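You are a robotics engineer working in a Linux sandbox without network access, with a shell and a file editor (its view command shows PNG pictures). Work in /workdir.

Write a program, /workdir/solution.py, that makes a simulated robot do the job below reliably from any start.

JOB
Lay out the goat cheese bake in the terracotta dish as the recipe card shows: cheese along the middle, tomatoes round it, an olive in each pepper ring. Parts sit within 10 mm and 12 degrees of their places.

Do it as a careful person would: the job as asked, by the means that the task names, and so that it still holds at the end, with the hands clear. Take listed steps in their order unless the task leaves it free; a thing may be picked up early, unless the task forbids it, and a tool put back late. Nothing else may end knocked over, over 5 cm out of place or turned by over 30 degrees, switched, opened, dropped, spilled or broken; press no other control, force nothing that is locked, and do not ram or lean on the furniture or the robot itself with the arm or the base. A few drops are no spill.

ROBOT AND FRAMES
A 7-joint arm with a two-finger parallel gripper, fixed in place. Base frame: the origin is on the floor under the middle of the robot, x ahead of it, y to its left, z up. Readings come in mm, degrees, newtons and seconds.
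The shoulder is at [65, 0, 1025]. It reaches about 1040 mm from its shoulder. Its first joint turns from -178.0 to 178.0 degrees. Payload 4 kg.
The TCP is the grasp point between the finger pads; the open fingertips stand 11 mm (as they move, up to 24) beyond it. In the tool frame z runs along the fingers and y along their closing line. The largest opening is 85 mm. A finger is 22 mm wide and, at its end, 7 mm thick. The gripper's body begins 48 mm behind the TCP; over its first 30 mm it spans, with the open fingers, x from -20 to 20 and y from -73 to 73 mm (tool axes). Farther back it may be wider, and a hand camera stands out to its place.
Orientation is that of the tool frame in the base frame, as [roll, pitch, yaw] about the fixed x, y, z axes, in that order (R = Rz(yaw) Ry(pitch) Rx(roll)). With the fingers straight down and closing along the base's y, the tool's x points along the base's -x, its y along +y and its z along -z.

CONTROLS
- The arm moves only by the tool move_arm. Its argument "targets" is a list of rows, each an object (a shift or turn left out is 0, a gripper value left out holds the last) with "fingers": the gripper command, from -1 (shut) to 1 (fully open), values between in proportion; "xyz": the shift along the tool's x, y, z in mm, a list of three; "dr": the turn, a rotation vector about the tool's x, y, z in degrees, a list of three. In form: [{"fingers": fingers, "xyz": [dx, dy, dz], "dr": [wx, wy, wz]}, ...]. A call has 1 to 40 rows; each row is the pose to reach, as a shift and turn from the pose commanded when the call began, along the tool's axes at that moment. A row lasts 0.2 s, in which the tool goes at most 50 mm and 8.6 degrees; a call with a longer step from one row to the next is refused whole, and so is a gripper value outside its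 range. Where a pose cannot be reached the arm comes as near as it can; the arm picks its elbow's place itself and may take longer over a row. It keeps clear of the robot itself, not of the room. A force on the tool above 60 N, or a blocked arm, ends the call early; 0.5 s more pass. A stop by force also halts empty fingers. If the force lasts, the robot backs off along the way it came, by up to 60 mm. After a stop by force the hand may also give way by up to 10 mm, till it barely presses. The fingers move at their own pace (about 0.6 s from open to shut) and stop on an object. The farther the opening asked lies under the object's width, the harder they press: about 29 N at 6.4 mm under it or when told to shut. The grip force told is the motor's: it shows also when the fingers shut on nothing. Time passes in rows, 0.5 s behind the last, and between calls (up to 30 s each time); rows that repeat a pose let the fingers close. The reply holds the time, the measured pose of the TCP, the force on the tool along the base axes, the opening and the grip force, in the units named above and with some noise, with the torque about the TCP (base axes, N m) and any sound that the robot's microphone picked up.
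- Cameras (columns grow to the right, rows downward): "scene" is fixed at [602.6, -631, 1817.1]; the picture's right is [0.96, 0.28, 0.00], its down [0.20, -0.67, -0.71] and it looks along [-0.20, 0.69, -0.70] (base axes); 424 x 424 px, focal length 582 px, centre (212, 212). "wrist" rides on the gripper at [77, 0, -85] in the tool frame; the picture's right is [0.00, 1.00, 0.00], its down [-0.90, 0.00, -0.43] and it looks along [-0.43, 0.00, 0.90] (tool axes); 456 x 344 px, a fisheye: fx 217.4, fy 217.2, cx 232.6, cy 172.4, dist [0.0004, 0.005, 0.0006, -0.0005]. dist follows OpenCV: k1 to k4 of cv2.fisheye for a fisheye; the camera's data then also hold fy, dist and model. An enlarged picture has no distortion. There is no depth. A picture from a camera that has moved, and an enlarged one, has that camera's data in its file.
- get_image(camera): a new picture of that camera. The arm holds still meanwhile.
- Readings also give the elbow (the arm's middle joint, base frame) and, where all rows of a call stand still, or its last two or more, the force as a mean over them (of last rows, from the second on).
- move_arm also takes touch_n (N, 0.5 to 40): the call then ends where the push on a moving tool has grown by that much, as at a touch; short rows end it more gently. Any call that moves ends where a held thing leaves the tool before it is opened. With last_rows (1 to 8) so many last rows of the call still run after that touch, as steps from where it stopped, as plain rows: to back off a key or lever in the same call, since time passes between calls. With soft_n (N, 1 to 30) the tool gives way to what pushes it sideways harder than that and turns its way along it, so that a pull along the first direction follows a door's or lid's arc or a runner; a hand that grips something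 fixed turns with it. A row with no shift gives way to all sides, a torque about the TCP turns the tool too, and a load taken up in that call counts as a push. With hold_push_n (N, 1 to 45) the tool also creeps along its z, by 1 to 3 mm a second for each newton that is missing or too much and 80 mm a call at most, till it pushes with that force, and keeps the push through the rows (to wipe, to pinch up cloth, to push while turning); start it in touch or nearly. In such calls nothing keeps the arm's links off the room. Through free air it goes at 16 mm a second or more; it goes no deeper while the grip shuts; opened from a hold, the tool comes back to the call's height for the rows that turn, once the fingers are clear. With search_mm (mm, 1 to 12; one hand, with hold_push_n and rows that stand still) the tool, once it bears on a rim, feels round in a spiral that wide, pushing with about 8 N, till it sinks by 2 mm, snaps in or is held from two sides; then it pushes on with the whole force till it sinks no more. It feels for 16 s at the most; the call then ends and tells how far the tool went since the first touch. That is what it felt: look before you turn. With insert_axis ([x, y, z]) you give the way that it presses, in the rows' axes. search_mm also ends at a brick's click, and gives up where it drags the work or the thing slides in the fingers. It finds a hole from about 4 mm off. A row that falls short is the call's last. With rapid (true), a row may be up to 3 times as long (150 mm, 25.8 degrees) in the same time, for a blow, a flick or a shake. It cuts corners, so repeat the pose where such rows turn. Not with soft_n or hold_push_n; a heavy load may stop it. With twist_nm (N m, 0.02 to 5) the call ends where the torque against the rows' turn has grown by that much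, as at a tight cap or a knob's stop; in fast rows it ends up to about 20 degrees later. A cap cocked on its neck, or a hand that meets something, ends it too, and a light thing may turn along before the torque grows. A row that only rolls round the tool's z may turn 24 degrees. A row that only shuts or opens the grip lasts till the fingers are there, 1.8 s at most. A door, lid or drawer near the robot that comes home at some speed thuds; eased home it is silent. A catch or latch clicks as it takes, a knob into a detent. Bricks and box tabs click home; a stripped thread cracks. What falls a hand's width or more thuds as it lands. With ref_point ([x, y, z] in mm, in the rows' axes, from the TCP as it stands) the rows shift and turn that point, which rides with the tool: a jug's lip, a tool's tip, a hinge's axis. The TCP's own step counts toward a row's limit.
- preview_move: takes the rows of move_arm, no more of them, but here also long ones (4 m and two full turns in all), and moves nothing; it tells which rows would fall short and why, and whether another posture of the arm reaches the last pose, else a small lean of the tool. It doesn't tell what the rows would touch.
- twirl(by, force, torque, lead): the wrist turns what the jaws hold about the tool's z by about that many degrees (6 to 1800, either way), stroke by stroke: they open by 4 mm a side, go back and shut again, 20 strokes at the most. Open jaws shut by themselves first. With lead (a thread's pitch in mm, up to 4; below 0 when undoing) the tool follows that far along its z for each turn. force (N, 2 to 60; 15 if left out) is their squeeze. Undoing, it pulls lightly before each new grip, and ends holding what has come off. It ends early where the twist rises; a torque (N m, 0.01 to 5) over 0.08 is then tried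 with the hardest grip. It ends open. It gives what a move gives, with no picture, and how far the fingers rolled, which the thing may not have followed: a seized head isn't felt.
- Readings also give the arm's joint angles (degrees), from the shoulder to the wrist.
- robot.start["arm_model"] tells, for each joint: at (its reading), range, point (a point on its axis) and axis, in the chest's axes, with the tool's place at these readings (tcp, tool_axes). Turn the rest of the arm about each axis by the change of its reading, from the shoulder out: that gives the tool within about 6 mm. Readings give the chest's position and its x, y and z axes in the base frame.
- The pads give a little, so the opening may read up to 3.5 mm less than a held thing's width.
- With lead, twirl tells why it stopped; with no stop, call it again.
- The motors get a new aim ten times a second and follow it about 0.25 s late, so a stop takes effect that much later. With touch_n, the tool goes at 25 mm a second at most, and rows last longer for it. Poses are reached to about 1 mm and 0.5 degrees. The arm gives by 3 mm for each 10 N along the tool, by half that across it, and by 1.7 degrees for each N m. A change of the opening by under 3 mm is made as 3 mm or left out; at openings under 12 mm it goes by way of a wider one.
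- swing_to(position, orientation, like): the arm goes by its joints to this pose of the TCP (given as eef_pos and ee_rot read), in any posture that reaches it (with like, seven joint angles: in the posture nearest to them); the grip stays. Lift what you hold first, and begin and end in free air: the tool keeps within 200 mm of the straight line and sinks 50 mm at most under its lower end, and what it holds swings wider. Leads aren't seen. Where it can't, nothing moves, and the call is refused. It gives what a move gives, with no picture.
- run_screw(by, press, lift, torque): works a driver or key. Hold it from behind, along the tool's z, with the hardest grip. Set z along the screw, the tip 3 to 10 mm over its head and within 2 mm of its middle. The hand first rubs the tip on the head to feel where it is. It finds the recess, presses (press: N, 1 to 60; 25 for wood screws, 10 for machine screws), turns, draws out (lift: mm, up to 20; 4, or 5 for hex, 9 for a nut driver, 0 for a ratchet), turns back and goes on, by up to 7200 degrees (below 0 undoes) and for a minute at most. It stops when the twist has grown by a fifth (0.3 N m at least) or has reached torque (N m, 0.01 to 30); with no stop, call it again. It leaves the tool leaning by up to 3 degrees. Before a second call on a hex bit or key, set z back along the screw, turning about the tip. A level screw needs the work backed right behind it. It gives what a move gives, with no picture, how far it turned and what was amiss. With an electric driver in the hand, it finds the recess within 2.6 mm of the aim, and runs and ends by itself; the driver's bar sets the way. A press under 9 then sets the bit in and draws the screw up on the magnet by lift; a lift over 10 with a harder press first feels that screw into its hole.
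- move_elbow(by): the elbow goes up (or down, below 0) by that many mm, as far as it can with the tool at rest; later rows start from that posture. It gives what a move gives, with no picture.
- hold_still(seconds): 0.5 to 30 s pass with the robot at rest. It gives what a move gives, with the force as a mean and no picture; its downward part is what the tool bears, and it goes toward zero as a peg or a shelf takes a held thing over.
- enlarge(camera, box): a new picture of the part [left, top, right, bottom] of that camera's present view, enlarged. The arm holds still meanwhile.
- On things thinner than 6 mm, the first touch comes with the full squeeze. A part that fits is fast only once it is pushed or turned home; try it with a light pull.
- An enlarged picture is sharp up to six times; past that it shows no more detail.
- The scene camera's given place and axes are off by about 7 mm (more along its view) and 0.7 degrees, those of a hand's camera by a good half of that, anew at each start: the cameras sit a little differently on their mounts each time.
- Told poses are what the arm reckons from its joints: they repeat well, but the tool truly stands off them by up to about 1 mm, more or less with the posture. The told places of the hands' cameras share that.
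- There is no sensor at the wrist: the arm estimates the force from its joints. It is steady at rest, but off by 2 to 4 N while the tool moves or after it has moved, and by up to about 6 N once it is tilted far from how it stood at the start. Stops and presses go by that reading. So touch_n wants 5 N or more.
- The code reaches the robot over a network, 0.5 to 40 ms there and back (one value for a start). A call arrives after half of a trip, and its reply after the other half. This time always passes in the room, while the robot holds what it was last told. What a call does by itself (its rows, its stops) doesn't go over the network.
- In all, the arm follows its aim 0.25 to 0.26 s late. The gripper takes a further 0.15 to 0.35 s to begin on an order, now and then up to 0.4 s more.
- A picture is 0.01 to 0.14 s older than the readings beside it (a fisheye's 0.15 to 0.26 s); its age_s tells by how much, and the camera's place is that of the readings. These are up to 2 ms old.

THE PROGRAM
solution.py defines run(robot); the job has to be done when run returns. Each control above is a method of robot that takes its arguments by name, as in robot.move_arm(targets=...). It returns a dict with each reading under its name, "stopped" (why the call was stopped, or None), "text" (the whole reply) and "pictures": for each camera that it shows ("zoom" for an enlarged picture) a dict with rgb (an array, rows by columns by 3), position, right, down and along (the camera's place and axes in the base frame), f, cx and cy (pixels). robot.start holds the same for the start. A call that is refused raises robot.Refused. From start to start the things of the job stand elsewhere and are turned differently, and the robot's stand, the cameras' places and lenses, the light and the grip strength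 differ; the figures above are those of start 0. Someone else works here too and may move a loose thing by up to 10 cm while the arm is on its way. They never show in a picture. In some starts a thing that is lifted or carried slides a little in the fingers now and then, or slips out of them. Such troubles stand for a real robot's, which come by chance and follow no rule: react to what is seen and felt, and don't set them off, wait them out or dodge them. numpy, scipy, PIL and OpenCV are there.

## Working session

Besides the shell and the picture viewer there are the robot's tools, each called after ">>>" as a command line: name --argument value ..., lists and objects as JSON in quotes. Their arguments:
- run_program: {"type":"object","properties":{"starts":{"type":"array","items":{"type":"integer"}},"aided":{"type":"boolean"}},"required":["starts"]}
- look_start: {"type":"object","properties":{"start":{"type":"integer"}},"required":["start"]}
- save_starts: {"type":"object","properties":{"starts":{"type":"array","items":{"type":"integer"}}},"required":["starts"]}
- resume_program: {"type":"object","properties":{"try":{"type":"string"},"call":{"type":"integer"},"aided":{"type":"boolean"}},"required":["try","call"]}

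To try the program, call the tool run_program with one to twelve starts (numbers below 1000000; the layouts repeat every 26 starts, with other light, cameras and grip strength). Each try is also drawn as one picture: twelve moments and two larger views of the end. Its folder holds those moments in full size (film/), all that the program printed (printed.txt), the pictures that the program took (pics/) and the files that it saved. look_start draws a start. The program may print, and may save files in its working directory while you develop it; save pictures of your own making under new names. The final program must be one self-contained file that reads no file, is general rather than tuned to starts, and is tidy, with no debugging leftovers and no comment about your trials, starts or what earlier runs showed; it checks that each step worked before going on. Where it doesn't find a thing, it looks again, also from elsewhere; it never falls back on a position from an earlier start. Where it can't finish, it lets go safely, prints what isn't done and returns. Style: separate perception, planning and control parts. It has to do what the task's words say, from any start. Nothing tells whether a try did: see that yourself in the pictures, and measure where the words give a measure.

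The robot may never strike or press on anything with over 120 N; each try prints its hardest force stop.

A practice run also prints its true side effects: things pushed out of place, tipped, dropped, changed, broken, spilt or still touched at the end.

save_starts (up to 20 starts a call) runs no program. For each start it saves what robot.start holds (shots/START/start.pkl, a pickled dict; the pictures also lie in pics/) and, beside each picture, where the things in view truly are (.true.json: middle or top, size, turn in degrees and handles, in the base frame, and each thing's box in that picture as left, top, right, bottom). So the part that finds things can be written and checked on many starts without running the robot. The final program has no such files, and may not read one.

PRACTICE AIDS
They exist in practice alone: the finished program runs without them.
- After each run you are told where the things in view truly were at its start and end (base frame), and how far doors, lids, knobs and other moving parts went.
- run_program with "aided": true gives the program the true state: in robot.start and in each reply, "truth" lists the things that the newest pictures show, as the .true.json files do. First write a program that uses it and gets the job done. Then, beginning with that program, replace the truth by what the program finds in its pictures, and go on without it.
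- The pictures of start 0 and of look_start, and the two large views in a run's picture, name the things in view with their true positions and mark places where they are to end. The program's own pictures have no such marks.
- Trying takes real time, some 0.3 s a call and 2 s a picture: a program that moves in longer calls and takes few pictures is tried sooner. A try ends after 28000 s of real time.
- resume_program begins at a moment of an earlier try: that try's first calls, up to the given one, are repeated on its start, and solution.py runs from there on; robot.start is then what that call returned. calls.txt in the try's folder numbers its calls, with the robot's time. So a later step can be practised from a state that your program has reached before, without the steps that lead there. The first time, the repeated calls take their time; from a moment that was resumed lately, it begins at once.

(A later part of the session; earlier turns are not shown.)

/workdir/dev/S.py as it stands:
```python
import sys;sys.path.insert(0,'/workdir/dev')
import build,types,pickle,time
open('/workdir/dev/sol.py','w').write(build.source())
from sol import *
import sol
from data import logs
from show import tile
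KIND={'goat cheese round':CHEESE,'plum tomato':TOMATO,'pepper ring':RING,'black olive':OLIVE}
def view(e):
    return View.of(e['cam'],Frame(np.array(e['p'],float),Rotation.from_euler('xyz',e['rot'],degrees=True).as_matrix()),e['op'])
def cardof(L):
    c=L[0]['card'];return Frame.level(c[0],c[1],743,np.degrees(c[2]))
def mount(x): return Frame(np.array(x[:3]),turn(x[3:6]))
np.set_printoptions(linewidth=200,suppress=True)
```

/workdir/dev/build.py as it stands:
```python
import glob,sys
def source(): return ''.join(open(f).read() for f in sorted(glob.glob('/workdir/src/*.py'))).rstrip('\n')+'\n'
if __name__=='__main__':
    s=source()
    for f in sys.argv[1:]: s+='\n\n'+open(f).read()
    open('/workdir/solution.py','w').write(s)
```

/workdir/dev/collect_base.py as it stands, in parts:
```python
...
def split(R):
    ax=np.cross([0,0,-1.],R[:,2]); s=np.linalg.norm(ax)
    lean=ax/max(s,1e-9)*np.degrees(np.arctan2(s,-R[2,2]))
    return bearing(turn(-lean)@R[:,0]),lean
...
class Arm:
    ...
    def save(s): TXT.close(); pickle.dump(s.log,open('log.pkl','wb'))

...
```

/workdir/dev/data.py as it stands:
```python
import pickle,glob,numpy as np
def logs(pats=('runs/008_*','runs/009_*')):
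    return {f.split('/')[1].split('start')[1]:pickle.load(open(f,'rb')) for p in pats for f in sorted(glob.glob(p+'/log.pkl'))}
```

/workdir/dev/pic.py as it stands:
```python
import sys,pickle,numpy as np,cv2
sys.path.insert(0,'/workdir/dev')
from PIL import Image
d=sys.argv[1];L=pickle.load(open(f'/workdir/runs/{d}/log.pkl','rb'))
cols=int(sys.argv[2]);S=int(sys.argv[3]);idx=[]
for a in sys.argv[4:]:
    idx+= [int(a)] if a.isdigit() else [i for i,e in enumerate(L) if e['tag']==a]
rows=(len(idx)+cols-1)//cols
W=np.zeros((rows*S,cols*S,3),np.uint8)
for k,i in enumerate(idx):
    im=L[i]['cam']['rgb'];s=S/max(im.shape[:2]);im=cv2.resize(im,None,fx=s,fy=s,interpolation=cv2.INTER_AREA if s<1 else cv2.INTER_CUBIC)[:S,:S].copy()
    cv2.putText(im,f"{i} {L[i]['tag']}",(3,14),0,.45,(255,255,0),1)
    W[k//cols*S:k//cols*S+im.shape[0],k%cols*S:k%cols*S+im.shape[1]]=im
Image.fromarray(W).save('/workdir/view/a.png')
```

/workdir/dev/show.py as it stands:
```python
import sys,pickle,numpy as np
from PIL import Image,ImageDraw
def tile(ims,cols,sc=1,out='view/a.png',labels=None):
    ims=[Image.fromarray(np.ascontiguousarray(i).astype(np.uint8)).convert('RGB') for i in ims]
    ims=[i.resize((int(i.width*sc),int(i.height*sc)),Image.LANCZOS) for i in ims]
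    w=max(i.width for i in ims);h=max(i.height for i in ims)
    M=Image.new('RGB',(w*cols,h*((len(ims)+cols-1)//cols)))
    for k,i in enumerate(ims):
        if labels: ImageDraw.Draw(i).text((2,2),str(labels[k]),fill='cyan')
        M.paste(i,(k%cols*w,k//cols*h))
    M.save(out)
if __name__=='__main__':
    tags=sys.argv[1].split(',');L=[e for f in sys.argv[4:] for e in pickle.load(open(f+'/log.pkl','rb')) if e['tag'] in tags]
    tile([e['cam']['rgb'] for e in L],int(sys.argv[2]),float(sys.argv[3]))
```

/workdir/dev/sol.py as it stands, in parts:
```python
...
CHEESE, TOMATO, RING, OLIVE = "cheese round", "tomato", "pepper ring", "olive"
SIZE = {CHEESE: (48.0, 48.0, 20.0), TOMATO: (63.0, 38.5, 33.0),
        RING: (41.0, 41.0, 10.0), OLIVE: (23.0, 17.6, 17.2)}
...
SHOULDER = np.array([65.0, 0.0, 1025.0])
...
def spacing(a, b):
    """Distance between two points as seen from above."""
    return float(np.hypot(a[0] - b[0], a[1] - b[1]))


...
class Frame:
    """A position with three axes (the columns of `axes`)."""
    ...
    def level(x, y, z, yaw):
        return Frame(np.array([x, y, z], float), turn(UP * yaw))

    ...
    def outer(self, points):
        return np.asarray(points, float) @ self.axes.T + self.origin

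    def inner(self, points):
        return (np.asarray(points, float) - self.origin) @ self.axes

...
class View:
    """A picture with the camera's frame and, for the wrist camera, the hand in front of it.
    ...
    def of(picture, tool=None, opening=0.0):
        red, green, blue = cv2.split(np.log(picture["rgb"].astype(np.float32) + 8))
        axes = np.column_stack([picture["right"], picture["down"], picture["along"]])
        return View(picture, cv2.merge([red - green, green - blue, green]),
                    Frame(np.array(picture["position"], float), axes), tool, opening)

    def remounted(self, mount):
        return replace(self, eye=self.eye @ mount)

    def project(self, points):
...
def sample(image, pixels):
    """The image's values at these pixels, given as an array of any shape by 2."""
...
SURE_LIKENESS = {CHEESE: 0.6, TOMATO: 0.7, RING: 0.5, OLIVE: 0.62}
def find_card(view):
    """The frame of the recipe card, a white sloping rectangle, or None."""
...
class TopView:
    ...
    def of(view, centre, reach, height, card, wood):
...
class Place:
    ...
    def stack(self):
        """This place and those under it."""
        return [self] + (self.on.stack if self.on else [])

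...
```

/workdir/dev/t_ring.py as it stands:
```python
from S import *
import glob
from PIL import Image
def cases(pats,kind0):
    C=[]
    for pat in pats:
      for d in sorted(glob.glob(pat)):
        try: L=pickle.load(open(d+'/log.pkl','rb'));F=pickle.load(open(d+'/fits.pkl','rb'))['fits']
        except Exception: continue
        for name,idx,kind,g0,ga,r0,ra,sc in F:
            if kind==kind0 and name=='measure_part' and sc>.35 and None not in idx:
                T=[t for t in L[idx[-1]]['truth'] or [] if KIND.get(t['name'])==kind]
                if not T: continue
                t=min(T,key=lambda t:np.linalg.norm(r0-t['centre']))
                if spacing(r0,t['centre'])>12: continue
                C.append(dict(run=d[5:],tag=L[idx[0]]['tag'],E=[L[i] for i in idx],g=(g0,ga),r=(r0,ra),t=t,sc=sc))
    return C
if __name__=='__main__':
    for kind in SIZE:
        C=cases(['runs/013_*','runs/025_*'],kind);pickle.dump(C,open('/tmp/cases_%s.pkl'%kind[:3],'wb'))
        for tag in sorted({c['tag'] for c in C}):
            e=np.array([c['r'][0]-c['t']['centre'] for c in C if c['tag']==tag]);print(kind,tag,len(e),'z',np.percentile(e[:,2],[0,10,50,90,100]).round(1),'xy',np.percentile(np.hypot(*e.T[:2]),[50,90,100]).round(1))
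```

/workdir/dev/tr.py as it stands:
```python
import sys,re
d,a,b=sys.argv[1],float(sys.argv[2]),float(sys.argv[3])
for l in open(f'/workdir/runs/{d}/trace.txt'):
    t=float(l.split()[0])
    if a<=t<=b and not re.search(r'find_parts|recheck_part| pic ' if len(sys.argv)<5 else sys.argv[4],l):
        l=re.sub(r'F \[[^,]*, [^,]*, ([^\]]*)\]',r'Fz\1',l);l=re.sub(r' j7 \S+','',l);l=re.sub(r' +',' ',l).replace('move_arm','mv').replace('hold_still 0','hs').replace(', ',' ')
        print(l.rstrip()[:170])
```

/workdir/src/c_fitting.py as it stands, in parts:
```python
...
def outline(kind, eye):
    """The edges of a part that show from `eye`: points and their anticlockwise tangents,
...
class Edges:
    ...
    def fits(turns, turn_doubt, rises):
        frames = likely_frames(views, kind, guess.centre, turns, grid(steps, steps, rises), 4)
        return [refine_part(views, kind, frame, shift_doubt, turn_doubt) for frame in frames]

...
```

```bash
cd /workdir && cat > dev/olives.py <<'E'
import sys,re,glob
for d in sorted(glob.glob(sys.argv[1])):
    B=open(d+'/trace.txt').read().split('==== FILL ')[1:]
    for b in B:
        if not b.startswith('olive'): continue
        m=re.findall(r'measure_part olive \[(.*?)\] yaw \S+ tilt \S+ sc (\S+) \| err \[(.*?)\] dyaw (\S+) truetilt (\S+)',b)
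        p=re.findall(r'plan_\w+ (?:\d+ )?w (\S+) open (\S+) cost (\S+) pick tilt (\S+).*?room (\S+ \S+)',b)
        h=re.findall(r'op (\S+)/\S+ g (\S+).*HELD \[(.*?)\] yaw (\S+) tilt (\S+)',b)
        r=re.findall(r'(RESULT|TROUBLE) (?:olive at .* dish )?(.*)',b)
        f=lambda x:'op%s g%s [%s] y%d t%s'%(x[0],x[1],' '.join(x[2].split()),(int(x[3])+90)%180-90,x[4])
        z=float(m[0][0].split()[2]) if m else 0
        if z>775 and not p: print('      -> seen',r[0][1] if r else '','dyaw',m[0][3],'tilt',m[0][4]);continue
        print(d[-7:],'z%.0f'%z,'dyaw',m and m[0][3],'plan',p and p[-1][2:4],'|',h and f(h[0]),'>',h and f(h[-1]),r and r[0][0]=='TROUBLE' and r[0][1][:30] or '')
E
python3 dev/olives.py 'runs/030_*' | grep -v "^start16\|^tart16" | awk '/-> seen/{printf " =>%s%s%s", $3,$4,$5;next}{printf "\n%s",$0}' | sed "s/'//g" | cut -c1-190; python3 dev/tr.py 030_start16 560 592 | grep -vE " hs |move_elbow" | cut -c1-170
```

```text
_start1 z761 dyaw 0 plan (0.0/3.4, 0) | op17.1 g7.6 [1.8 0.5 21.1] y0 t1 > op17.1 g7.3 [1.3 1. 20.9] y-1 t1  =>[0.62.]
_start1 z761 dyaw -0 plan (0.0/3.8, 0) | op17.1 g8.5 [0.2 0.3 21.6] y0 t2 > op17.1 g7.2 [0.7 0.7 21.4] y0 t2  =>[1.34.8]dyaw
_start1 z749 dyaw -0 plan (4.0/14.1, 0) | op20.7 g6.2 [0.7 0.7 21.2] y59 t2 > op20.7 g5.9 [0.5 1. 21.2] y59 t2 
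_start1 z749 dyaw -0 plan (0.0/3.5, 0) | op16.8 g8.0 [1.3 0. 21.6] y-1 t2 > op16.8 g7.4 [0.9 0.7 21.7] y0 t3  =>[1.74.7]dyaw
start10 z761 dyaw -0 plan (0.0/4.1, 0) | op16.8 g10.9 [-0.3 -0.5 21.6] y-1 t1 > op16.8 g11.0 [-0.2 0.4 21.3] y-1 t1  =>[1.85.3]dyaw
start10 z749 dyaw -5 plan (1.5/11.1, 0) | op17.1 g11.1 [6.7 0.1 21.] y3 t2 > op17.1 g11.3 [5.7 -0.1 21.1] y4 t2  =>[1.96.8]dyaw
start10 z749 dyaw -0 plan (0.0/4.2, 0) | op16.8 g10.3 [0.4 0.4 22.1] y-1 t1 > op16.8 g10.4 [-0.3 -0.2 21.2] y-1 t1  =>[1.11.4]dyaw
start11 z761 dyaw -2 plan (0.0/4.1, 0) | op16.8 g10.0 [-0.3 0.3 21.3] y1 t2 > op16.8 g10.2 [-0. 0.5 20.9] y0 t2  =>[3.22.]
start11 z761 dyaw 0 plan (0.0/3.9, 0) | op17.2 g8.3 [0.4 -0.3 21.2] y0 t1 > op17.2 g8.9 [-0.2 0.1 21.5] y-1 t1  =>[0.40.7]dyaw
start11 z749 dyaw -1 plan (0.0/4.1, 0) | op17.2 g8.5 [0.5 -0.2 20.9] y1 t2 > op17.2 g8.4 [0.1 -0.5 21.1] y1 t2  =>[0.31.1]dyaw
start12 z761 dyaw -0 plan (0.0/3.6, 0) | op17.2 g8.0 [2.1 0.7 21.2] y-1 t1 > op17.2 g8.2 [2. 0.7 20.2] y0 t1  =>[0.25.4]dyaw
start12 z749 dyaw 0 plan (0.0/3.9, 0) | op17.2 g8.0 [0.2 -0.3 22.2] y-1 t1 > op17.2 g7.8 [1.3 -0.1 21.2] y-1 t1  =>[0.21.2]dyaw
start12 z749 dyaw 0 plan (0.0/3.8, 0) | op17.2 g7.4 [0.9 0.3 21.8] y-1 t2 > op17.2 g7.1 [1.5 -0.3 21.7] y-1 t2  =>[3.25.1]dyaw
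start13 z761 dyaw 0 plan (0.0/3.7, 0) | op16.7 g11.1 [1.9 0.3 21.3] y-2 t5 > op16.7 g10.9 [1.4 0.8 21.2] y-2 t5  =>[3.94.2]dyaw
start13 z761 dyaw 0 plan (0.0/3.9, 0) | op16.5 g9.5 [1.1 0.3 22.5] y0 t1 > op16.5 g9.3 [0.1 1.1 22.1] y0 t1  =>[3.20.3]dyaw
start13 z749 dyaw -0 plan (0.0/3.9, 0) | op16.7 g9.3 [2.3 -0.2 21.] y0 t2 > op16.7 g9.2 [1. 0.7 21.7] y1 t2  =>[4.40.2]dyaw
start14 z761 dyaw 1 plan (0.0/3.8, 0) | op16.8 g15.7 [-0.7 -0.1 20.7] y-2 t1 > op16.8 g16.5 [1.1 -1.1 20.9] y-1 t2  =>[1.15.5]dyaw
start14 z749 dyaw -0 plan (6.5/16.8, 0) | op21.2 g13.6 [-6. -0.3 20.8] y-76 t5 > op21.2 g12.8 [-5.5 -1. 20.9] y-76 t5 
start14 z749 dyaw -0 plan (0.0/4.0, 0) | op16.8 g16.2 [-0.5 0.4 21.8] y-1 t2 > op16.8 g16.0 [0.9 -0.9 21.2] y0 t2  =>[1.74.3]dyaw
start14 z749 dyaw -2 plan (1.5/13.1, 0) | op16.8 g15.7 [5.4 -0.6 21.6] y2 t1 > op16.8 g16.3 [5.8 -1.1 22.7] y2 t1  =>[1.20.1]dyaw =>[1.61.7]dyaw =>[4.63.2]dyaw
_start4 z761 dyaw 0 plan (0.0/3.9, 0) | op16.8 g10.3 [0.3 -0.2 21.3] y-1 t3 > op16.8 g10.3 [0.4 0.2 22.] y-1 t3  =>[0.92.2]dyaw
_start4 z749 dyaw 1 plan (5.5/15.9, 0) | op20.7 g9.0 [-4.3 0.5 20.6] y-59 t2 > op20.7 g9.2 [-5.1 -0.5 20.7] y-59 t2 
_start4 z761 dyaw -0 plan (0.0/4.0, 0) | op16.8 g9.4 [0.5 -0. 21.2] y-2 t2 > op16.8 g8.7 [0.3 -0.3 20.1] y-2 t2  =>[1.27.]
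_start4 z749 dyaw 0 plan (0.0/4.5, 0) | op16.8 g8.6 [0.5 0.3 22.5] y0 t3 > op16.8 g8.2 [0.1 0.1 21.9] y-1 t2  =>[1.92.5]dyaw
_start5 z761 dyaw 0 plan (0.0/4.0, 0) | op16.7 g16.9 [0.5 -0.1 21.7] y0 t1 > op16.4 g17.1 [-0. -0.5 21.6] y-1 t1  =>[1.50.1]dyaw
_start5 z761 dyaw 1 plan (0.0/4.0, 0) | op16.7 g15.5 [-0.1 -0. 21.1] y-1 t1 > op16.7 g15.3 [-0.3 -0. 21.3] y-2 t1  =>[0.53.7]dyaw
_start5 z749 dyaw -1 plan (4.5/18.5, 0) | op19.3 g13.5 [-6.2 -0.2 21.1] y46 t1 > op18.7 g12.7 [-5.6 -0.3 22.] y46 t1 
_start5 z749 dyaw -0 plan (0.0/3.8, 0) | op16.7 g14.1 [-0.5 -0.4 21.] y-1 t2 > op16.7 g13.9 [-1.3 -0.2 21.7] y-1 t2  =>[2.24.5]dyaw
_start6 z761 dyaw -0 plan (0.0/3.4, 0) | op16.8 g16.3 [0.3 -0.2 21.2] y-1 t1 > op16.8 g15.8 [0. -0.7 21.5] y-1 t1  =>[3.92.]
_start6 z761 dyaw -0 plan (0.0/3.5, 0) | op16.8 g16.4 [-0.9 -0.1 21.1] y-1 t3 > op16.8 g16.6 [-1.2 -0.5 21.6] y-1 t3 stopped on the way: stopped in
_start6 z761 dyaw -0 plan (0.0/3.5, 0) | op15.9 g9.7 [-1.4 0.4 20.8] y-3 t87 > op15.9 g10.9 [-1.3 -0.6 20.9] y-3 t87  =>[3.80.7]dyaw
_start6 z749 dyaw 1 plan (0.0/3.7, 0) | op16.8 g13.2 [2.3 -0.1 22.1] y0 t2 > op16.8 g12.9 [1.6 -1.3 21.6] y-1 t3  =>[1.63.8]dyaw
_start8 z761 dyaw -0 plan (0.0/3.9, 0) | op16.8 g14.0 [0.4 0. 20.8] y-1 t3 > op16.3 g13.0 [0.1 0.4 21.4] y-6 t9 
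_start8 z780 dyaw -0 plan (12.9/20.3, 0) | [] > [] the fingers did not get hold o
_start8 z780 dyaw -2 plan (14.4/21.8, 0) | op13.3 g1.8 [-5.1 -0.4 27.2] y4 t9 > op13.3 g2.3 [-5. -0.4 27.2] y4 t9  =>[1.41.7]dyaw
_start8 z761 dyaw 0 plan (0.0/4.3, 0) | op16.8 g14.1 [1.4 0. 22.2] y-1 t2 > op16.8 g14.0 [-0.5 -0.2 21.2] y-1 t2 
_start8 z780 dyaw -4 plan (12.9/20.4, 0) | op13.6 g2.5 [-0.2 -0.1 27.2] y5 t3 > op13.6 g2.0 [-0.2 0. 27.2] y5 t3  =>[1.33.7]dyaw
_start8 z749 dyaw 1 plan (0.0/3.8, 0) | op16.8 g14.7 [0.6 0.6 21.3] y0 t1 > op16.8 g15.7 [0.8 0. 22.1] y0 t1  =>[1.70.1]dyaw
_start9 z761 dyaw -1 plan (0.0/3.6, 0) | op17.3 g7.8 [0.4 -0.3 21.] y0 t3 > op17.3 g8.1 [1.1 0.4 21.1] y0 t3  =>[0.74.7]dyaw
_start9 z749 dyaw -0 plan (0.0/3.7, 0) | op17.3 g8.2 [1.6 -0.3 22.] y0 t1 > op17.3 g7.5 [1.7 0.1 21.7] y0 t1  =>[1.3.1]dyaw
_start9 z749 dyaw -0 plan (4.5/16.3, 0) | op17.7 g4.3 [2.6 0.7 21.2] y23 t0 > op17.7 g3.7 [2.3 -0.7 21.3] y23 t1 
_start9 z749 dyaw 3 plan (0.0/3.4, 0) | op16.7 g7.2 [0.6 -0.7 21.3] y-4 t2 > op16.7 g6.8 [0.6 -0.3 21.7] y-4 t2 
_start9 z780 dyaw -1 plan (12.9/19.8, 0) | op13.6 g1.1 [0.5 -0.2 27.] y1 t14 > op13.6 g1.1 [0.5 -0.2 27.] y1 t14 the fingers did not get hold o =>[5.65.3]dyaw
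 561.7 #331 mv 6 [378.4 274.3 946.9] Fz-0.8 op 84.8/85.0 g 0.1
 561.7 measure_part pepper [379.3 342.8 776.3] yaw 0 tilt 0 sc 0.84 | err [ 2.3 -1.2 0.3] dyaw 0 truetilt 0
 561.7 RESULT pepper ring at (60 0) in the dish [2.4 0. ]
 561.7 ==== FILL olive at (-60 0) in the dish
 565.8 #333 mv 13 [397.1 16.0 844.9] Fz-0.3 op 84.8/85.0 g 0.1
 567.4 #336 mv 5 [401.1 -57.5 844.7] Fz-2.3 op 84.8/85.0 g 0.1
 567.4 measure_part olive [475.3 19.4 760.6] yaw 125 tilt 0 sc 0.75 | err [ 1.3 -2.6 0.6] dyaw 1 truetilt 0
 567.4 plan_transfer w 17.6 open 33.6 cost 0.0/4.1 pick tilt 0 tw -57 put tilt 0 tw 74 room 26.5 5.1 nb 0
 570.7 #338 mv 12 [475.2 19.2 837.2] Fz-1.1 op 34.0/33.6 g 0.0
 573.5 #340 mv 3 [475.3 19.2 836.4] Fz-1.6 op 34.0/33.6 g 0.1
 576.7 #342 mv 13 T [475.0 19.7 782.2] Fz0.1 op 34.0/33.6 g 0.1
 578.2 #343 mv 3 [475.0 19.8 782.3] Fz-0.1 op 16.8/13.4 g 11.9 HELD [-2.4 -0.5 21.3] yaw 178 tilt 2
 580.8 #345 mv 5 [475.1 19.8 790.4] Fz-2.6 op 16.8/13.4 g 11.7 HELD [-2.4 -0.4 21.4] yaw 178 tilt 2
 582.3 #346 mv 5 [474.8 19.4 833.1] Fz-1.4 op 16.8/13.4 g 11.7 HELD [-1.8 -0.3 22.1] yaw 178 tilt 3
 586.8 #347 mv 20 [362.0 274.9 832.3] Fz-2.0 op 16.0/13.4 g 10.6 HELD [-2.1 -0. 22.3] yaw 169 tilt 8
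 590.4 #348 mv 15 [294.5 427.0 832.5] Fz-1.8 op 16.0/13.4 g 10.3 HELD [-2.4 -0.3 22.5] yaw 169 tilt 8
 591.6 measure_dish [334.1 387.6] -44.8 | err [ 1.1 -0.4] -0.8 sup 0.94
```

```bash
cd /workdir && python3 dev/tr.py 030_start4 195 305 'zzz' | grep -E "measure_part|TROUBLE|FILL|RESULT|find_parts tomato|pic.*(inspect|pick)|recheck_part tomato|plan_" | cut -c1-150 | head -70; python3 dev/tr.py 030_start4 440 490 'zzz' | grep -E "measure_part|TROUBLE|FILL|RESULT|find_parts tomato|pic.*(inspect|pick)" | cut -c1-150; python3 dev/tr.py 030_start12 78 125 | cut -c1-150
```

```text
 196.6 recheck_part tomato [351.3 454.9 767.1] yaw -24 tilt 0 sc 0.59 | err [-0.7 -1.1 -0.9] dyaw -0 truetilt 0
 196.6 measure_part tomato [351.7 453.1 767.8] yaw -28 tilt 0 sc 0.59 | err [-0.3 -2.9 -0.2] dyaw -4 truetilt 0
 196.6 find_parts tomato (351,456)0.87
 196.6 RESULT tomato at (-74 51) in the dish [1.2 4.1]
 196.6 ==== FILL tomato at (74 51) in the dish
 200.9 #126 pic 42 inspect
 200.9 find_parts tomato (69,564)0.91 (141,516)0.90 (185,580)0.84
 200.9 #127 pic 43 inspect
 202.7 #129 pic 44 inspect
 202.7 measure_part tomato [ 69.7 562.1 760.5] yaw 59 tilt 0 sc 0.76 | err [-0.3 -0.9 0.5] dyaw 0 truetilt 0
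 202.7 find_parts tomato (69,564)0.91 (141,516)0.90 (199,584)0.81
 202.7 plan_transfer w 38.5 open 54.5 cost 3.0/11.2 pick tilt 8 tw -33 put tilt 8 tw -104 room 13.9 1.9 nb 2
 206.9 #132 pic 45 pick
 206.9 recheck_part tomato [ 69.9 561.3 760.5] yaw 59 tilt 0 sc 0.02 | err [-75.1 48.3 0.5] dyaw -7 truetilt 0
 210.8 TROUBLE the tomato has moved
 216.0 recheck_part tomato [351.7 453. 767.9] yaw -28 tilt 0 sc 0.61 | err [-0.3 -3. -0.1] dyaw -4 truetilt 0
 216.0 find_parts tomato (351,456)0.87
 216.0 ==== FILL tomato at (74 51) in the dish
 221.3 #142 pic 49 inspect
 221.3 find_parts tomato (133,632)0.92 (141,516)0.91 (185,580)0.83 (161,712)0.76
 222.8 #144 pic 50 inspect
 222.8 find_parts tomato (191,582)0.93 (145,516)0.91 (133,628)0.86 (239,658)0.69
 222.8 #145 pic 51 inspect
 224.7 #147 pic 52 inspect
 224.7 measure_part tomato [144.8 512.5 760.5] yaw -109 tilt 0 sc 0.44 | err [-0.2 -0.5 0.5] dyaw -175 truetilt 0
 224.7 TROUBLE the tomato could not be made out
 237.9 find_parts tomato (141,514)0.92 (191,586)0.89 (133,636)0.86 (235,654)0.86 (163,706)0.81 (341,464)0.62 (301,874)0.55
 255.7 recheck_part tomato [351.6 453.2 767.8] yaw -28 tilt 0 sc 0.60 | err [-0.4 -2.8 -0.2] dyaw -4 truetilt 0
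 255.7 find_parts tomato (351,456)0.87
 255.7 ==== FILL tomato at (74 51) in the dish
 259.4 #162 pic 60 inspect
 259.4 find_parts tomato (187,578)0.92 (143,512)0.91
 259.4 #163 pic 61 inspect
 261.2 #165 pic 62 inspect
 261.2 measure_part tomato [144.8 512.5 760.5] yaw 66 tilt 0 sc 0.71 | err [-0.2 -0.5 0.5] dyaw 0 truetilt 0
 261.2 find_parts tomato (188,578)0.92 (144,514)0.91
 261.2 plan_transfer w 38.5 open 54.5 cost 3.0/11.1 pick tilt 8 tw -17 put tilt 8 tw -104 room 36.7 2.0 nb 2
 265.2 #168 pic 63 pick
 265.2 recheck_part tomato [144.7 512.5 760.2] yaw 66 tilt 0 sc 0.76 | err [-0.3 -0.5 0.2] dyaw 0 truetilt 0
 296.3 recheck_part tomato [351.9 453.3 767.6] yaw -27 tilt 0 sc 0.52 | err [-0.1 -2.7 -0.4] dyaw -3 truetilt 0
 296.3 recheck_part tomato [465.3 356.7 767. ] yaw -58 tilt 0 sc 0.86 | err [-0.7 -0.3 -1. ] dyaw -1 truetilt 0
 296.3 measure_part tomato [465.3 356.7 767.8] yaw -58 tilt 0 sc 0.86 | err [-0.7 -0.3 -0.2] dyaw -1 truetilt 0
 296.3 find_parts tomato (465,358)0.90 (351,456)0.86
 296.3 RESULT tomato at (74 51) in the dish [2.5 0.9]
 296.3 ==== FILL tomato at (0 61) in the dish
 300.6 #189 pic 68 inspect
 300.6 find_parts tomato (191,584)0.93 (137,634)0.92 (235,648)0.91 (341,460)0.51
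 300.6 #190 pic 69 inspect
 302.4 #192 pic 70 inspect
 302.4 measure_part tomato [194. 581.6 760.5] yaw 43 tilt 0 sc 0.44 | err [ 2. -2.4 0.5] dyaw -7 truetilt 0
 302.4 TROUBLE the tomato could not be made out
 444.7 measure_part cheese [420.3 328.2 761.3] yaw 0 tilt 0 sc 0.54 | err [ 0.3 -0.8 0.3] dyaw 0 truetilt 0
 444.7 measure_part tomato [396. 276.6 767.8] yaw -22 tilt 0 sc 0.69 | err [-0. -1.4 -0.2] dyaw 1 truetilt 0
 444.7 find_parts tomato (465,358)0.90 (411,412)0.87 (349,456)0.87 (395,272)0.82 (279,374)0.80
 444.7 RESULT tomato at (74 -51) in the dish [2.6 2.2]
 444.7 ==== FILL tomato at (0 -61) in the dish
 450.1 #276 pic 98 inspect
 450.1 find_parts tomato
 450.1 TROUBLE no tomato lies where one was seen
 456.1 find_parts tomato (465,358)0.90 (411,412)0.87 (349,456)0.87 (395,272)0.83 (281,374)0.79
 456.1 ==== FILL tomato at (0 -61) in the dish
 468.1 find_parts tomato (193,586)0.92 (347,458)0.78 (467,358)0.78 (411,410)0.76 (281,376)0.73 (395,272)0.67 (277,864)0.58
 486.2 #292 pic 106 inspect
 486.2 find_parts tomato
 486.2 TROUBLE no tomato lies where one was seen
 79.4 #39 mv 3 [266.6 -4.5 768.2] Fz-0.1 op 47.2/45.0 g 3.5 HELD [ 0.7 0.4 18.8] yaw 33 tilt 0
 80.5 #40 hs [266.6 -4.5 768.2] Fz-0.1 op 47.2/45.0 g 3.2 HELD [ 0.7 0.4 18.8] yaw 33 tilt 0
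 81.8 #41 mv 4 [266.1 -4.3 776.0] Fz-2.1 op 47.2/45.0 g 3.6 HELD [ 1.1 0.6 18.4] yaw 33 tilt 0
 83.3 #42 mv 5 [266.6 -5.0 831.6] Fz-1.6 op 47.2/45.0 g 3.1 HELD [ 0.5 -0.1 18.2] yaw 33 tilt 0
 86.0 #43 mv 11 [435.2 82.1 831.7] Fz-1.7 op 47.2/45.0 g 3.3 HELD [ 0.7 0. 18.2] yaw 32 tilt 0
 87.7 #44 move_elbow 0 [435.1 82.0 832.0] Fz-2.0 op 47.2/45.0 g 3.2 HELD [ 0.9 -0. 18.5] yaw 32 tilt 0
 87.7 measure_dish [493. 81.] -2.6 | err [2. 0.] -2.6 sup 0.58
 91.2 #46 mv 15 T [435.8 82.5 780.2] Fz-0.5 op 47.2/45.0 g 3.2 HELD [ 1.1 0.5 18.6] yaw 32 tilt 0
 92.7 #47 mv 3 [435.8 82.5 780.2] Fz0.0 op 52.8/52.7 g 0.1
 93.8 #48 hs [435.8 82.5 780.2] Fz-0.1 op 52.8/52.7 g 0.0
 95.3 #49 mv 5 [446.1 85.8 818.7] Fz-1.1 op 52.8/52.7 g 0.1
 96.6 #50 mv 4 [446.6 85.3 852.8] Fz-1.7 op 52.8/52.7 g 0.1
 98.5 #51 mv 7 [422.6 69.0 948.3] Fz-1.7 op 85.3/85.0 g 0.0
 98.5 measure_dish [489.1 81.2] -0.1 | err [-1.9 0.2] -0.1 sup 0.81
 100.3 #54 mv 6 [442.1 -29.4 947.7] Fz-1.9 op 85.3/85.0 g 0.0
 100.3 measure_part cheese [430.4 80.8 761.3] yaw -0 tilt 0 sc 0.59 | err [-1.6 -0.2 0.3] dyaw 0 truetilt 0
 100.3 RESULT cheese round at (-60 0) in the dish [0.7 0. ]
 100.3 ==== FILL cheese round at (0 0) in the dish
 103.1 #56 mv 15 [361.3 -269.0 922.8] Fz-1.7 op 85.3/85.0 g 0.0
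 103.9 #57 move_elbow 0 [361.1 -268.6 922.5] Fz-1.7 op 85.3/85.0 g 0.1
 104.7 #58 mv 6 [361.8 -269.6 922.6] Fz-1.7 op 85.3/85.0 g 0.1
 105.5 #59 move_elbow 0 [361.7 -269.6 922.6] Fz-1.7 op 85.3/85.0 g 0.1
 106.2 #60 mv 6 [362.5 -271.0 922.4] Fz-1.1 op 85.3/85.0 g 0.1
 107.0 #61 move_elbow 0 [362.5 -270.9 922.4] Fz-1.1 op 85.3/85.0 g 0.1
 107.7 #62 mv 6 [363.1 -272.3 923.5] Fz-1.3 op 85.3/85.0 g 0.0
 108.5 #63 move_elbow 0 [363.1 -272.3 923.5] Fz-1.2 op 85.3/85.0 g 0.1
 109.2 #64 mv 6 [363.6 -273.5 923.5] Fz-1.3 op 85.3/85.0 g 0.2
 110.1 #65 move_elbow 0 [363.6 -273.5 923.5] Fz-1.2 op 85.3/85.0 g 0.1
 110.1 TROUBLE the arm did not get there
 113.4 #66 mv 14 [425.3 69.2 946.5] Fz-0.8 op 85.3/85.0 g 0.0
 116.3 #67 move_elbow 0 [425.3 68.8 946.5] Fz-1.8 op 85.3/85.0 g 0.0
 116.3 measure_dish [488.9 81. ] -0.1 | err [-2.1 -0. ] -0.1 sup 0.83
 118.0 #70 mv 6 [441.9 -29.2 947.9] Fz-1.9 op 85.3/85.0 g 0.0
 118.0 ==== FILL cheese round at (0 0) in the dish
 121.2 #72 mv 12 [241.4 -149.9 910.4] Fz-1.3 op 85.3/85.0 g 0.0
 123.3 #75 mv 6 [178.1 -225.7 913.5] Fz-1.7 op 85.3/85.0 g 0.0
 124.1 #76 move_elbow 0 [178.2 -225.6 913.5] Fz-1.6 op 85.3/85.0 g 0.1
 124.1 measure_part cheese [ 301.4 -197.2 762. ] yaw 0 tilt 0 sc 0.76 | err [-1.6 0.8 0. ] dyaw 0 truetilt 0
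 124.1 plan_transfer w 48.0 open 64.0 cost 0.0/0.0 pick tilt 0 tw 10 put tilt 0 tw 4 room 8.9 21.5 nb 2
```

```bash
cd /workdir && sed -i 's/^W=np.zeros/W=np.zeros/' dev/pic.py && python3 dev/pic.py 030_start4 4 380 50 51 52 68 69 70 98 106; grep -n -E "^ *10[0-9]\.[0-9]" runs/030_start12/trace.txt | sed -n 8,16p | cut -c1-220; grep -n "^5[6-9]\|^6[0-5]" runs/030_start12/calls.txt | cut -c1-260 | head -5
```

```text
77: 100.3 find_parts olive 
78: 100.3 RESULT cheese round at (-60, 0) in the dish [0.7 0. ]
79: 100.3 ==== FILL cheese round at (0, 0) in the dish
80: 103.1   #56 move_arm 15  [361.3, -269.0, 922.8] F [-0.5, 0.4, -1.7] op 85.3/85.0 g 0.0 j7 62.4  
81: 103.9   #57 move_elbow 0  [361.1, -268.6, 922.5] F [-0.4, 1.1, -1.7] op 85.3/85.0 g 0.1 j7 62.4  
82: 104.7   #58 move_arm 6  [361.8, -269.6, 922.6] F [0.2, 0.8, -1.7] op 85.3/85.0 g 0.1 j7 62.4  
83: 105.5   #59 move_elbow 0  [361.7, -269.6, 922.6] F [0.1, 0.8, -1.7] op 85.3/85.0 g 0.1 j7 62.4  
84: 106.2   #60 move_arm 6  [362.5, -271.0, 922.4] F [-0.5, 0.0, -1.1] op 85.3/85.0 g 0.1 j7 62.6  
85: 107.0   #61 move_elbow 0  [362.5, -270.9, 922.4] F [-0.6, 0.1, -1.1] op 85.3/85.0 g 0.1 j7 62.6  
56:56 103.1 s move_arm
57:57 103.9 s move_elbow
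58:58 104.7 s move_arm
59:59 105.5 s move_elbow
60:60 106.2 s move_arm
```

View /workdir/view/a.png

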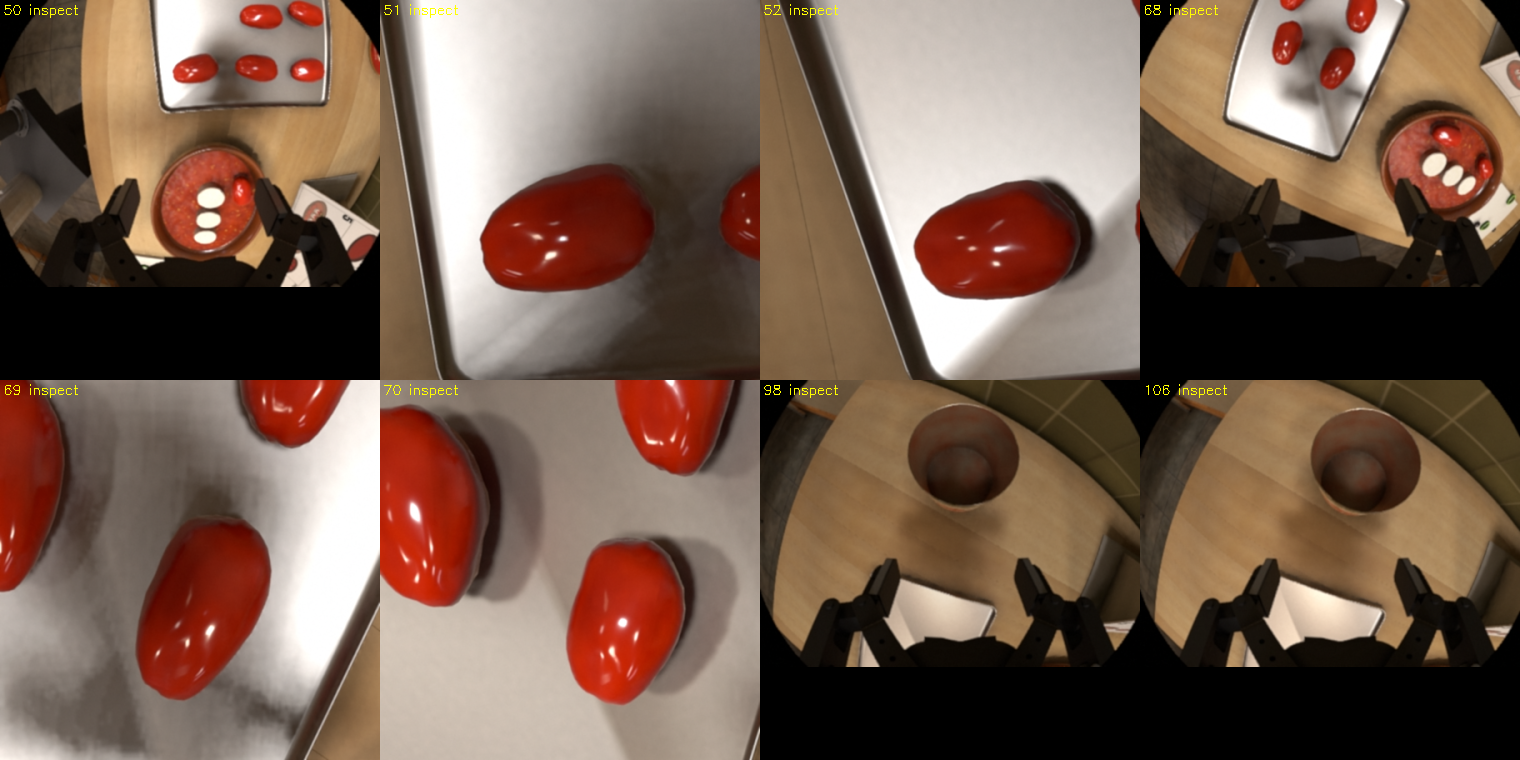

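```bash
cd /workdir && cat > dev/t_sil.py <<'E'
from S import *
from t_ring import cases
from PIL import Image
C=[c for c in cases(['runs/030_*'],TOMATO) if c['tag']=='inspect' and c['t']['centre'][2]<763 and c['t']['tilt']<3]
pickle.dump(C,open('/tmp/tom30.pkl','wb'));print(len(C))
S=4;W=[]
for c in C[:36]:
    t=c['t'];f=Frame.level(*c['r'][0][:2],t['centre'][2],t['yaw']);v=view(c['E'][0]).remounted(mount(c['E'][0]['mount']))
    x,y=np.meshgrid(np.arange(-36,36,1/3.6),np.arange(24,-24,-1/3.6));P=f.outer(np.stack([x,y,0*x],-1))
    im=sample(v.picture['rgb'],v.project(P)).copy();pts,_=outline(TOMATO,f.inner(v.eye.origin))
    e=f.inner(v.eye.origin);pts=e+(pts-e)*(e[2]/(e[2]-pts[:,2:]))
    for p in pts: cv2.circle(im,(int((p[0]+36)*3.6),int((24-p[1])*3.6)),1,(0,255,255),-1)
    cv2.putText(im,'%s s%.2f'%(c['run'][9:],c['sc']),(2,12),0,.4,(0,0,255),1);W.append(im)
Image.fromarray(np.vstack([np.hstack(W[i:i+6]) for i in range(0,36,6)])).save('view/a.png')
E
python3 dev/t_sil.py; cat > dev/t_zone.py <<'E'
from S import *
import json,glob,re
P=[]
for s in range(26):
    st=pickle.load(open('shots/%d/start.pkl'%s,'rb'));T=json.load(open('shots/%d/pics/000_scene.true.json'%s))
    T=T if isinstance(T,list) else [v for v in T.values() if isinstance(v,list) and v and isinstance(v[0],dict)][0]
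    card=find_card(View.of(st['pictures']['scene']));d=card.inner(T[0]['centre'])
    P+=[(KIND.get(t['name'],'dish'),*(card.inner(t['centre'])[:2]-[0,d[1]]),spacing(t['centre'],SHOULDER)) for t in T]
for k in [*SIZE,'dish']:
    A=np.array([p[1:] for p in P if p[0]==k]);print(k,A.min(0).round(),A.max(0).round())
for d in sorted(glob.glob('runs/030_*')):
    F=pickle.load(open(d+'/fits.pkl','rb'));card=Frame(*F['card']);L=pickle.load(open(d+'/log.pkl','rb'));T=[t for e in L[:12] for t in e['truth'] or []];dy=card.inner([t for t in T if 'dish' in t['name']][0]['centre'])[1];out=[];low=[]
    for l in [l for l in open(d+'/trace.txt') if 'find_parts' in l][:4]:
        k=re.search(r'find_parts (\w+)',l)[1]
        for x,y,sc in re.findall(r'\((-?\d+),(-?\d+)\)(\S+)',l):
            p=np.array([int(x),int(y),750.])
            if not any(k in t['name'] and spacing(t['centre'],p)<25 for t in T): out.append('%s%s%s'%(k[0],(card.inner(p)[:2]-[0,dy]).astype(int).tolist(),sc))
            else: low.append((float(sc)-SURE_LIKENESS[[q for q in SIZE if k in q][0]],k[0]))
    print(d[9:],len(low),['%s%.2f'%(k,s) for s,k in low if s<0],*out)
E
python3 dev/t_zone.py
```

```text
77
cheese round [-519. -549.  197.] [-63.  36. 799.]
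tomato [-420.  203.  447.] [-13. 415. 795.]
pepper ring [-519. -601.  277.] [ 73. -18. 801.]
olive [-460. -549.  262.] [ -27. -100.  764.]
dish [-306.    0.  379.] [-145.    0.  635.]
start1 15 [] t[4, 364]0.62 p[65, 370]0.33 p[37, 377]0.27 p[73, 342]0.27 o[-424, -412]0.41
start10 15 ['p-0.02'] c[-243, -328]0.45 t[69, 388]0.66 p[141, 385]0.28 p[112, 395]0.27 p[155, 356]0.27
start11 15 [] t[89, 402]0.69 p[142, 376]0.28 o[-196, -472]0.47
start12 15 [] t[50, 384]0.65 p[121, 403]0.29 p[135, 354]0.28
start13 15 [] t[161, 372]0.61
start14 15 [] t[140, 408]0.65
start16 15 [] t[36, 439]0.67 p[126, 418]0.27
start4 15 ['p-0.09'] c[-285, -344]0.47 t[142, 370]0.58
start5 15 ['c-0.08'] t[35, 428]0.68 p[98, 437]0.31 p[70, 448]0.29 p[121, 399]0.28
start6 15 [] t[101, 375]0.67 o[-385, -231]0.54
start8 15 [] t[63, 421]0.67 p[153, 396]0.28 p[103, 444]0.26 o[-373, -446]0.63
start9 15 [] t[75, 388]0.66 p[163, 351]0.27
```

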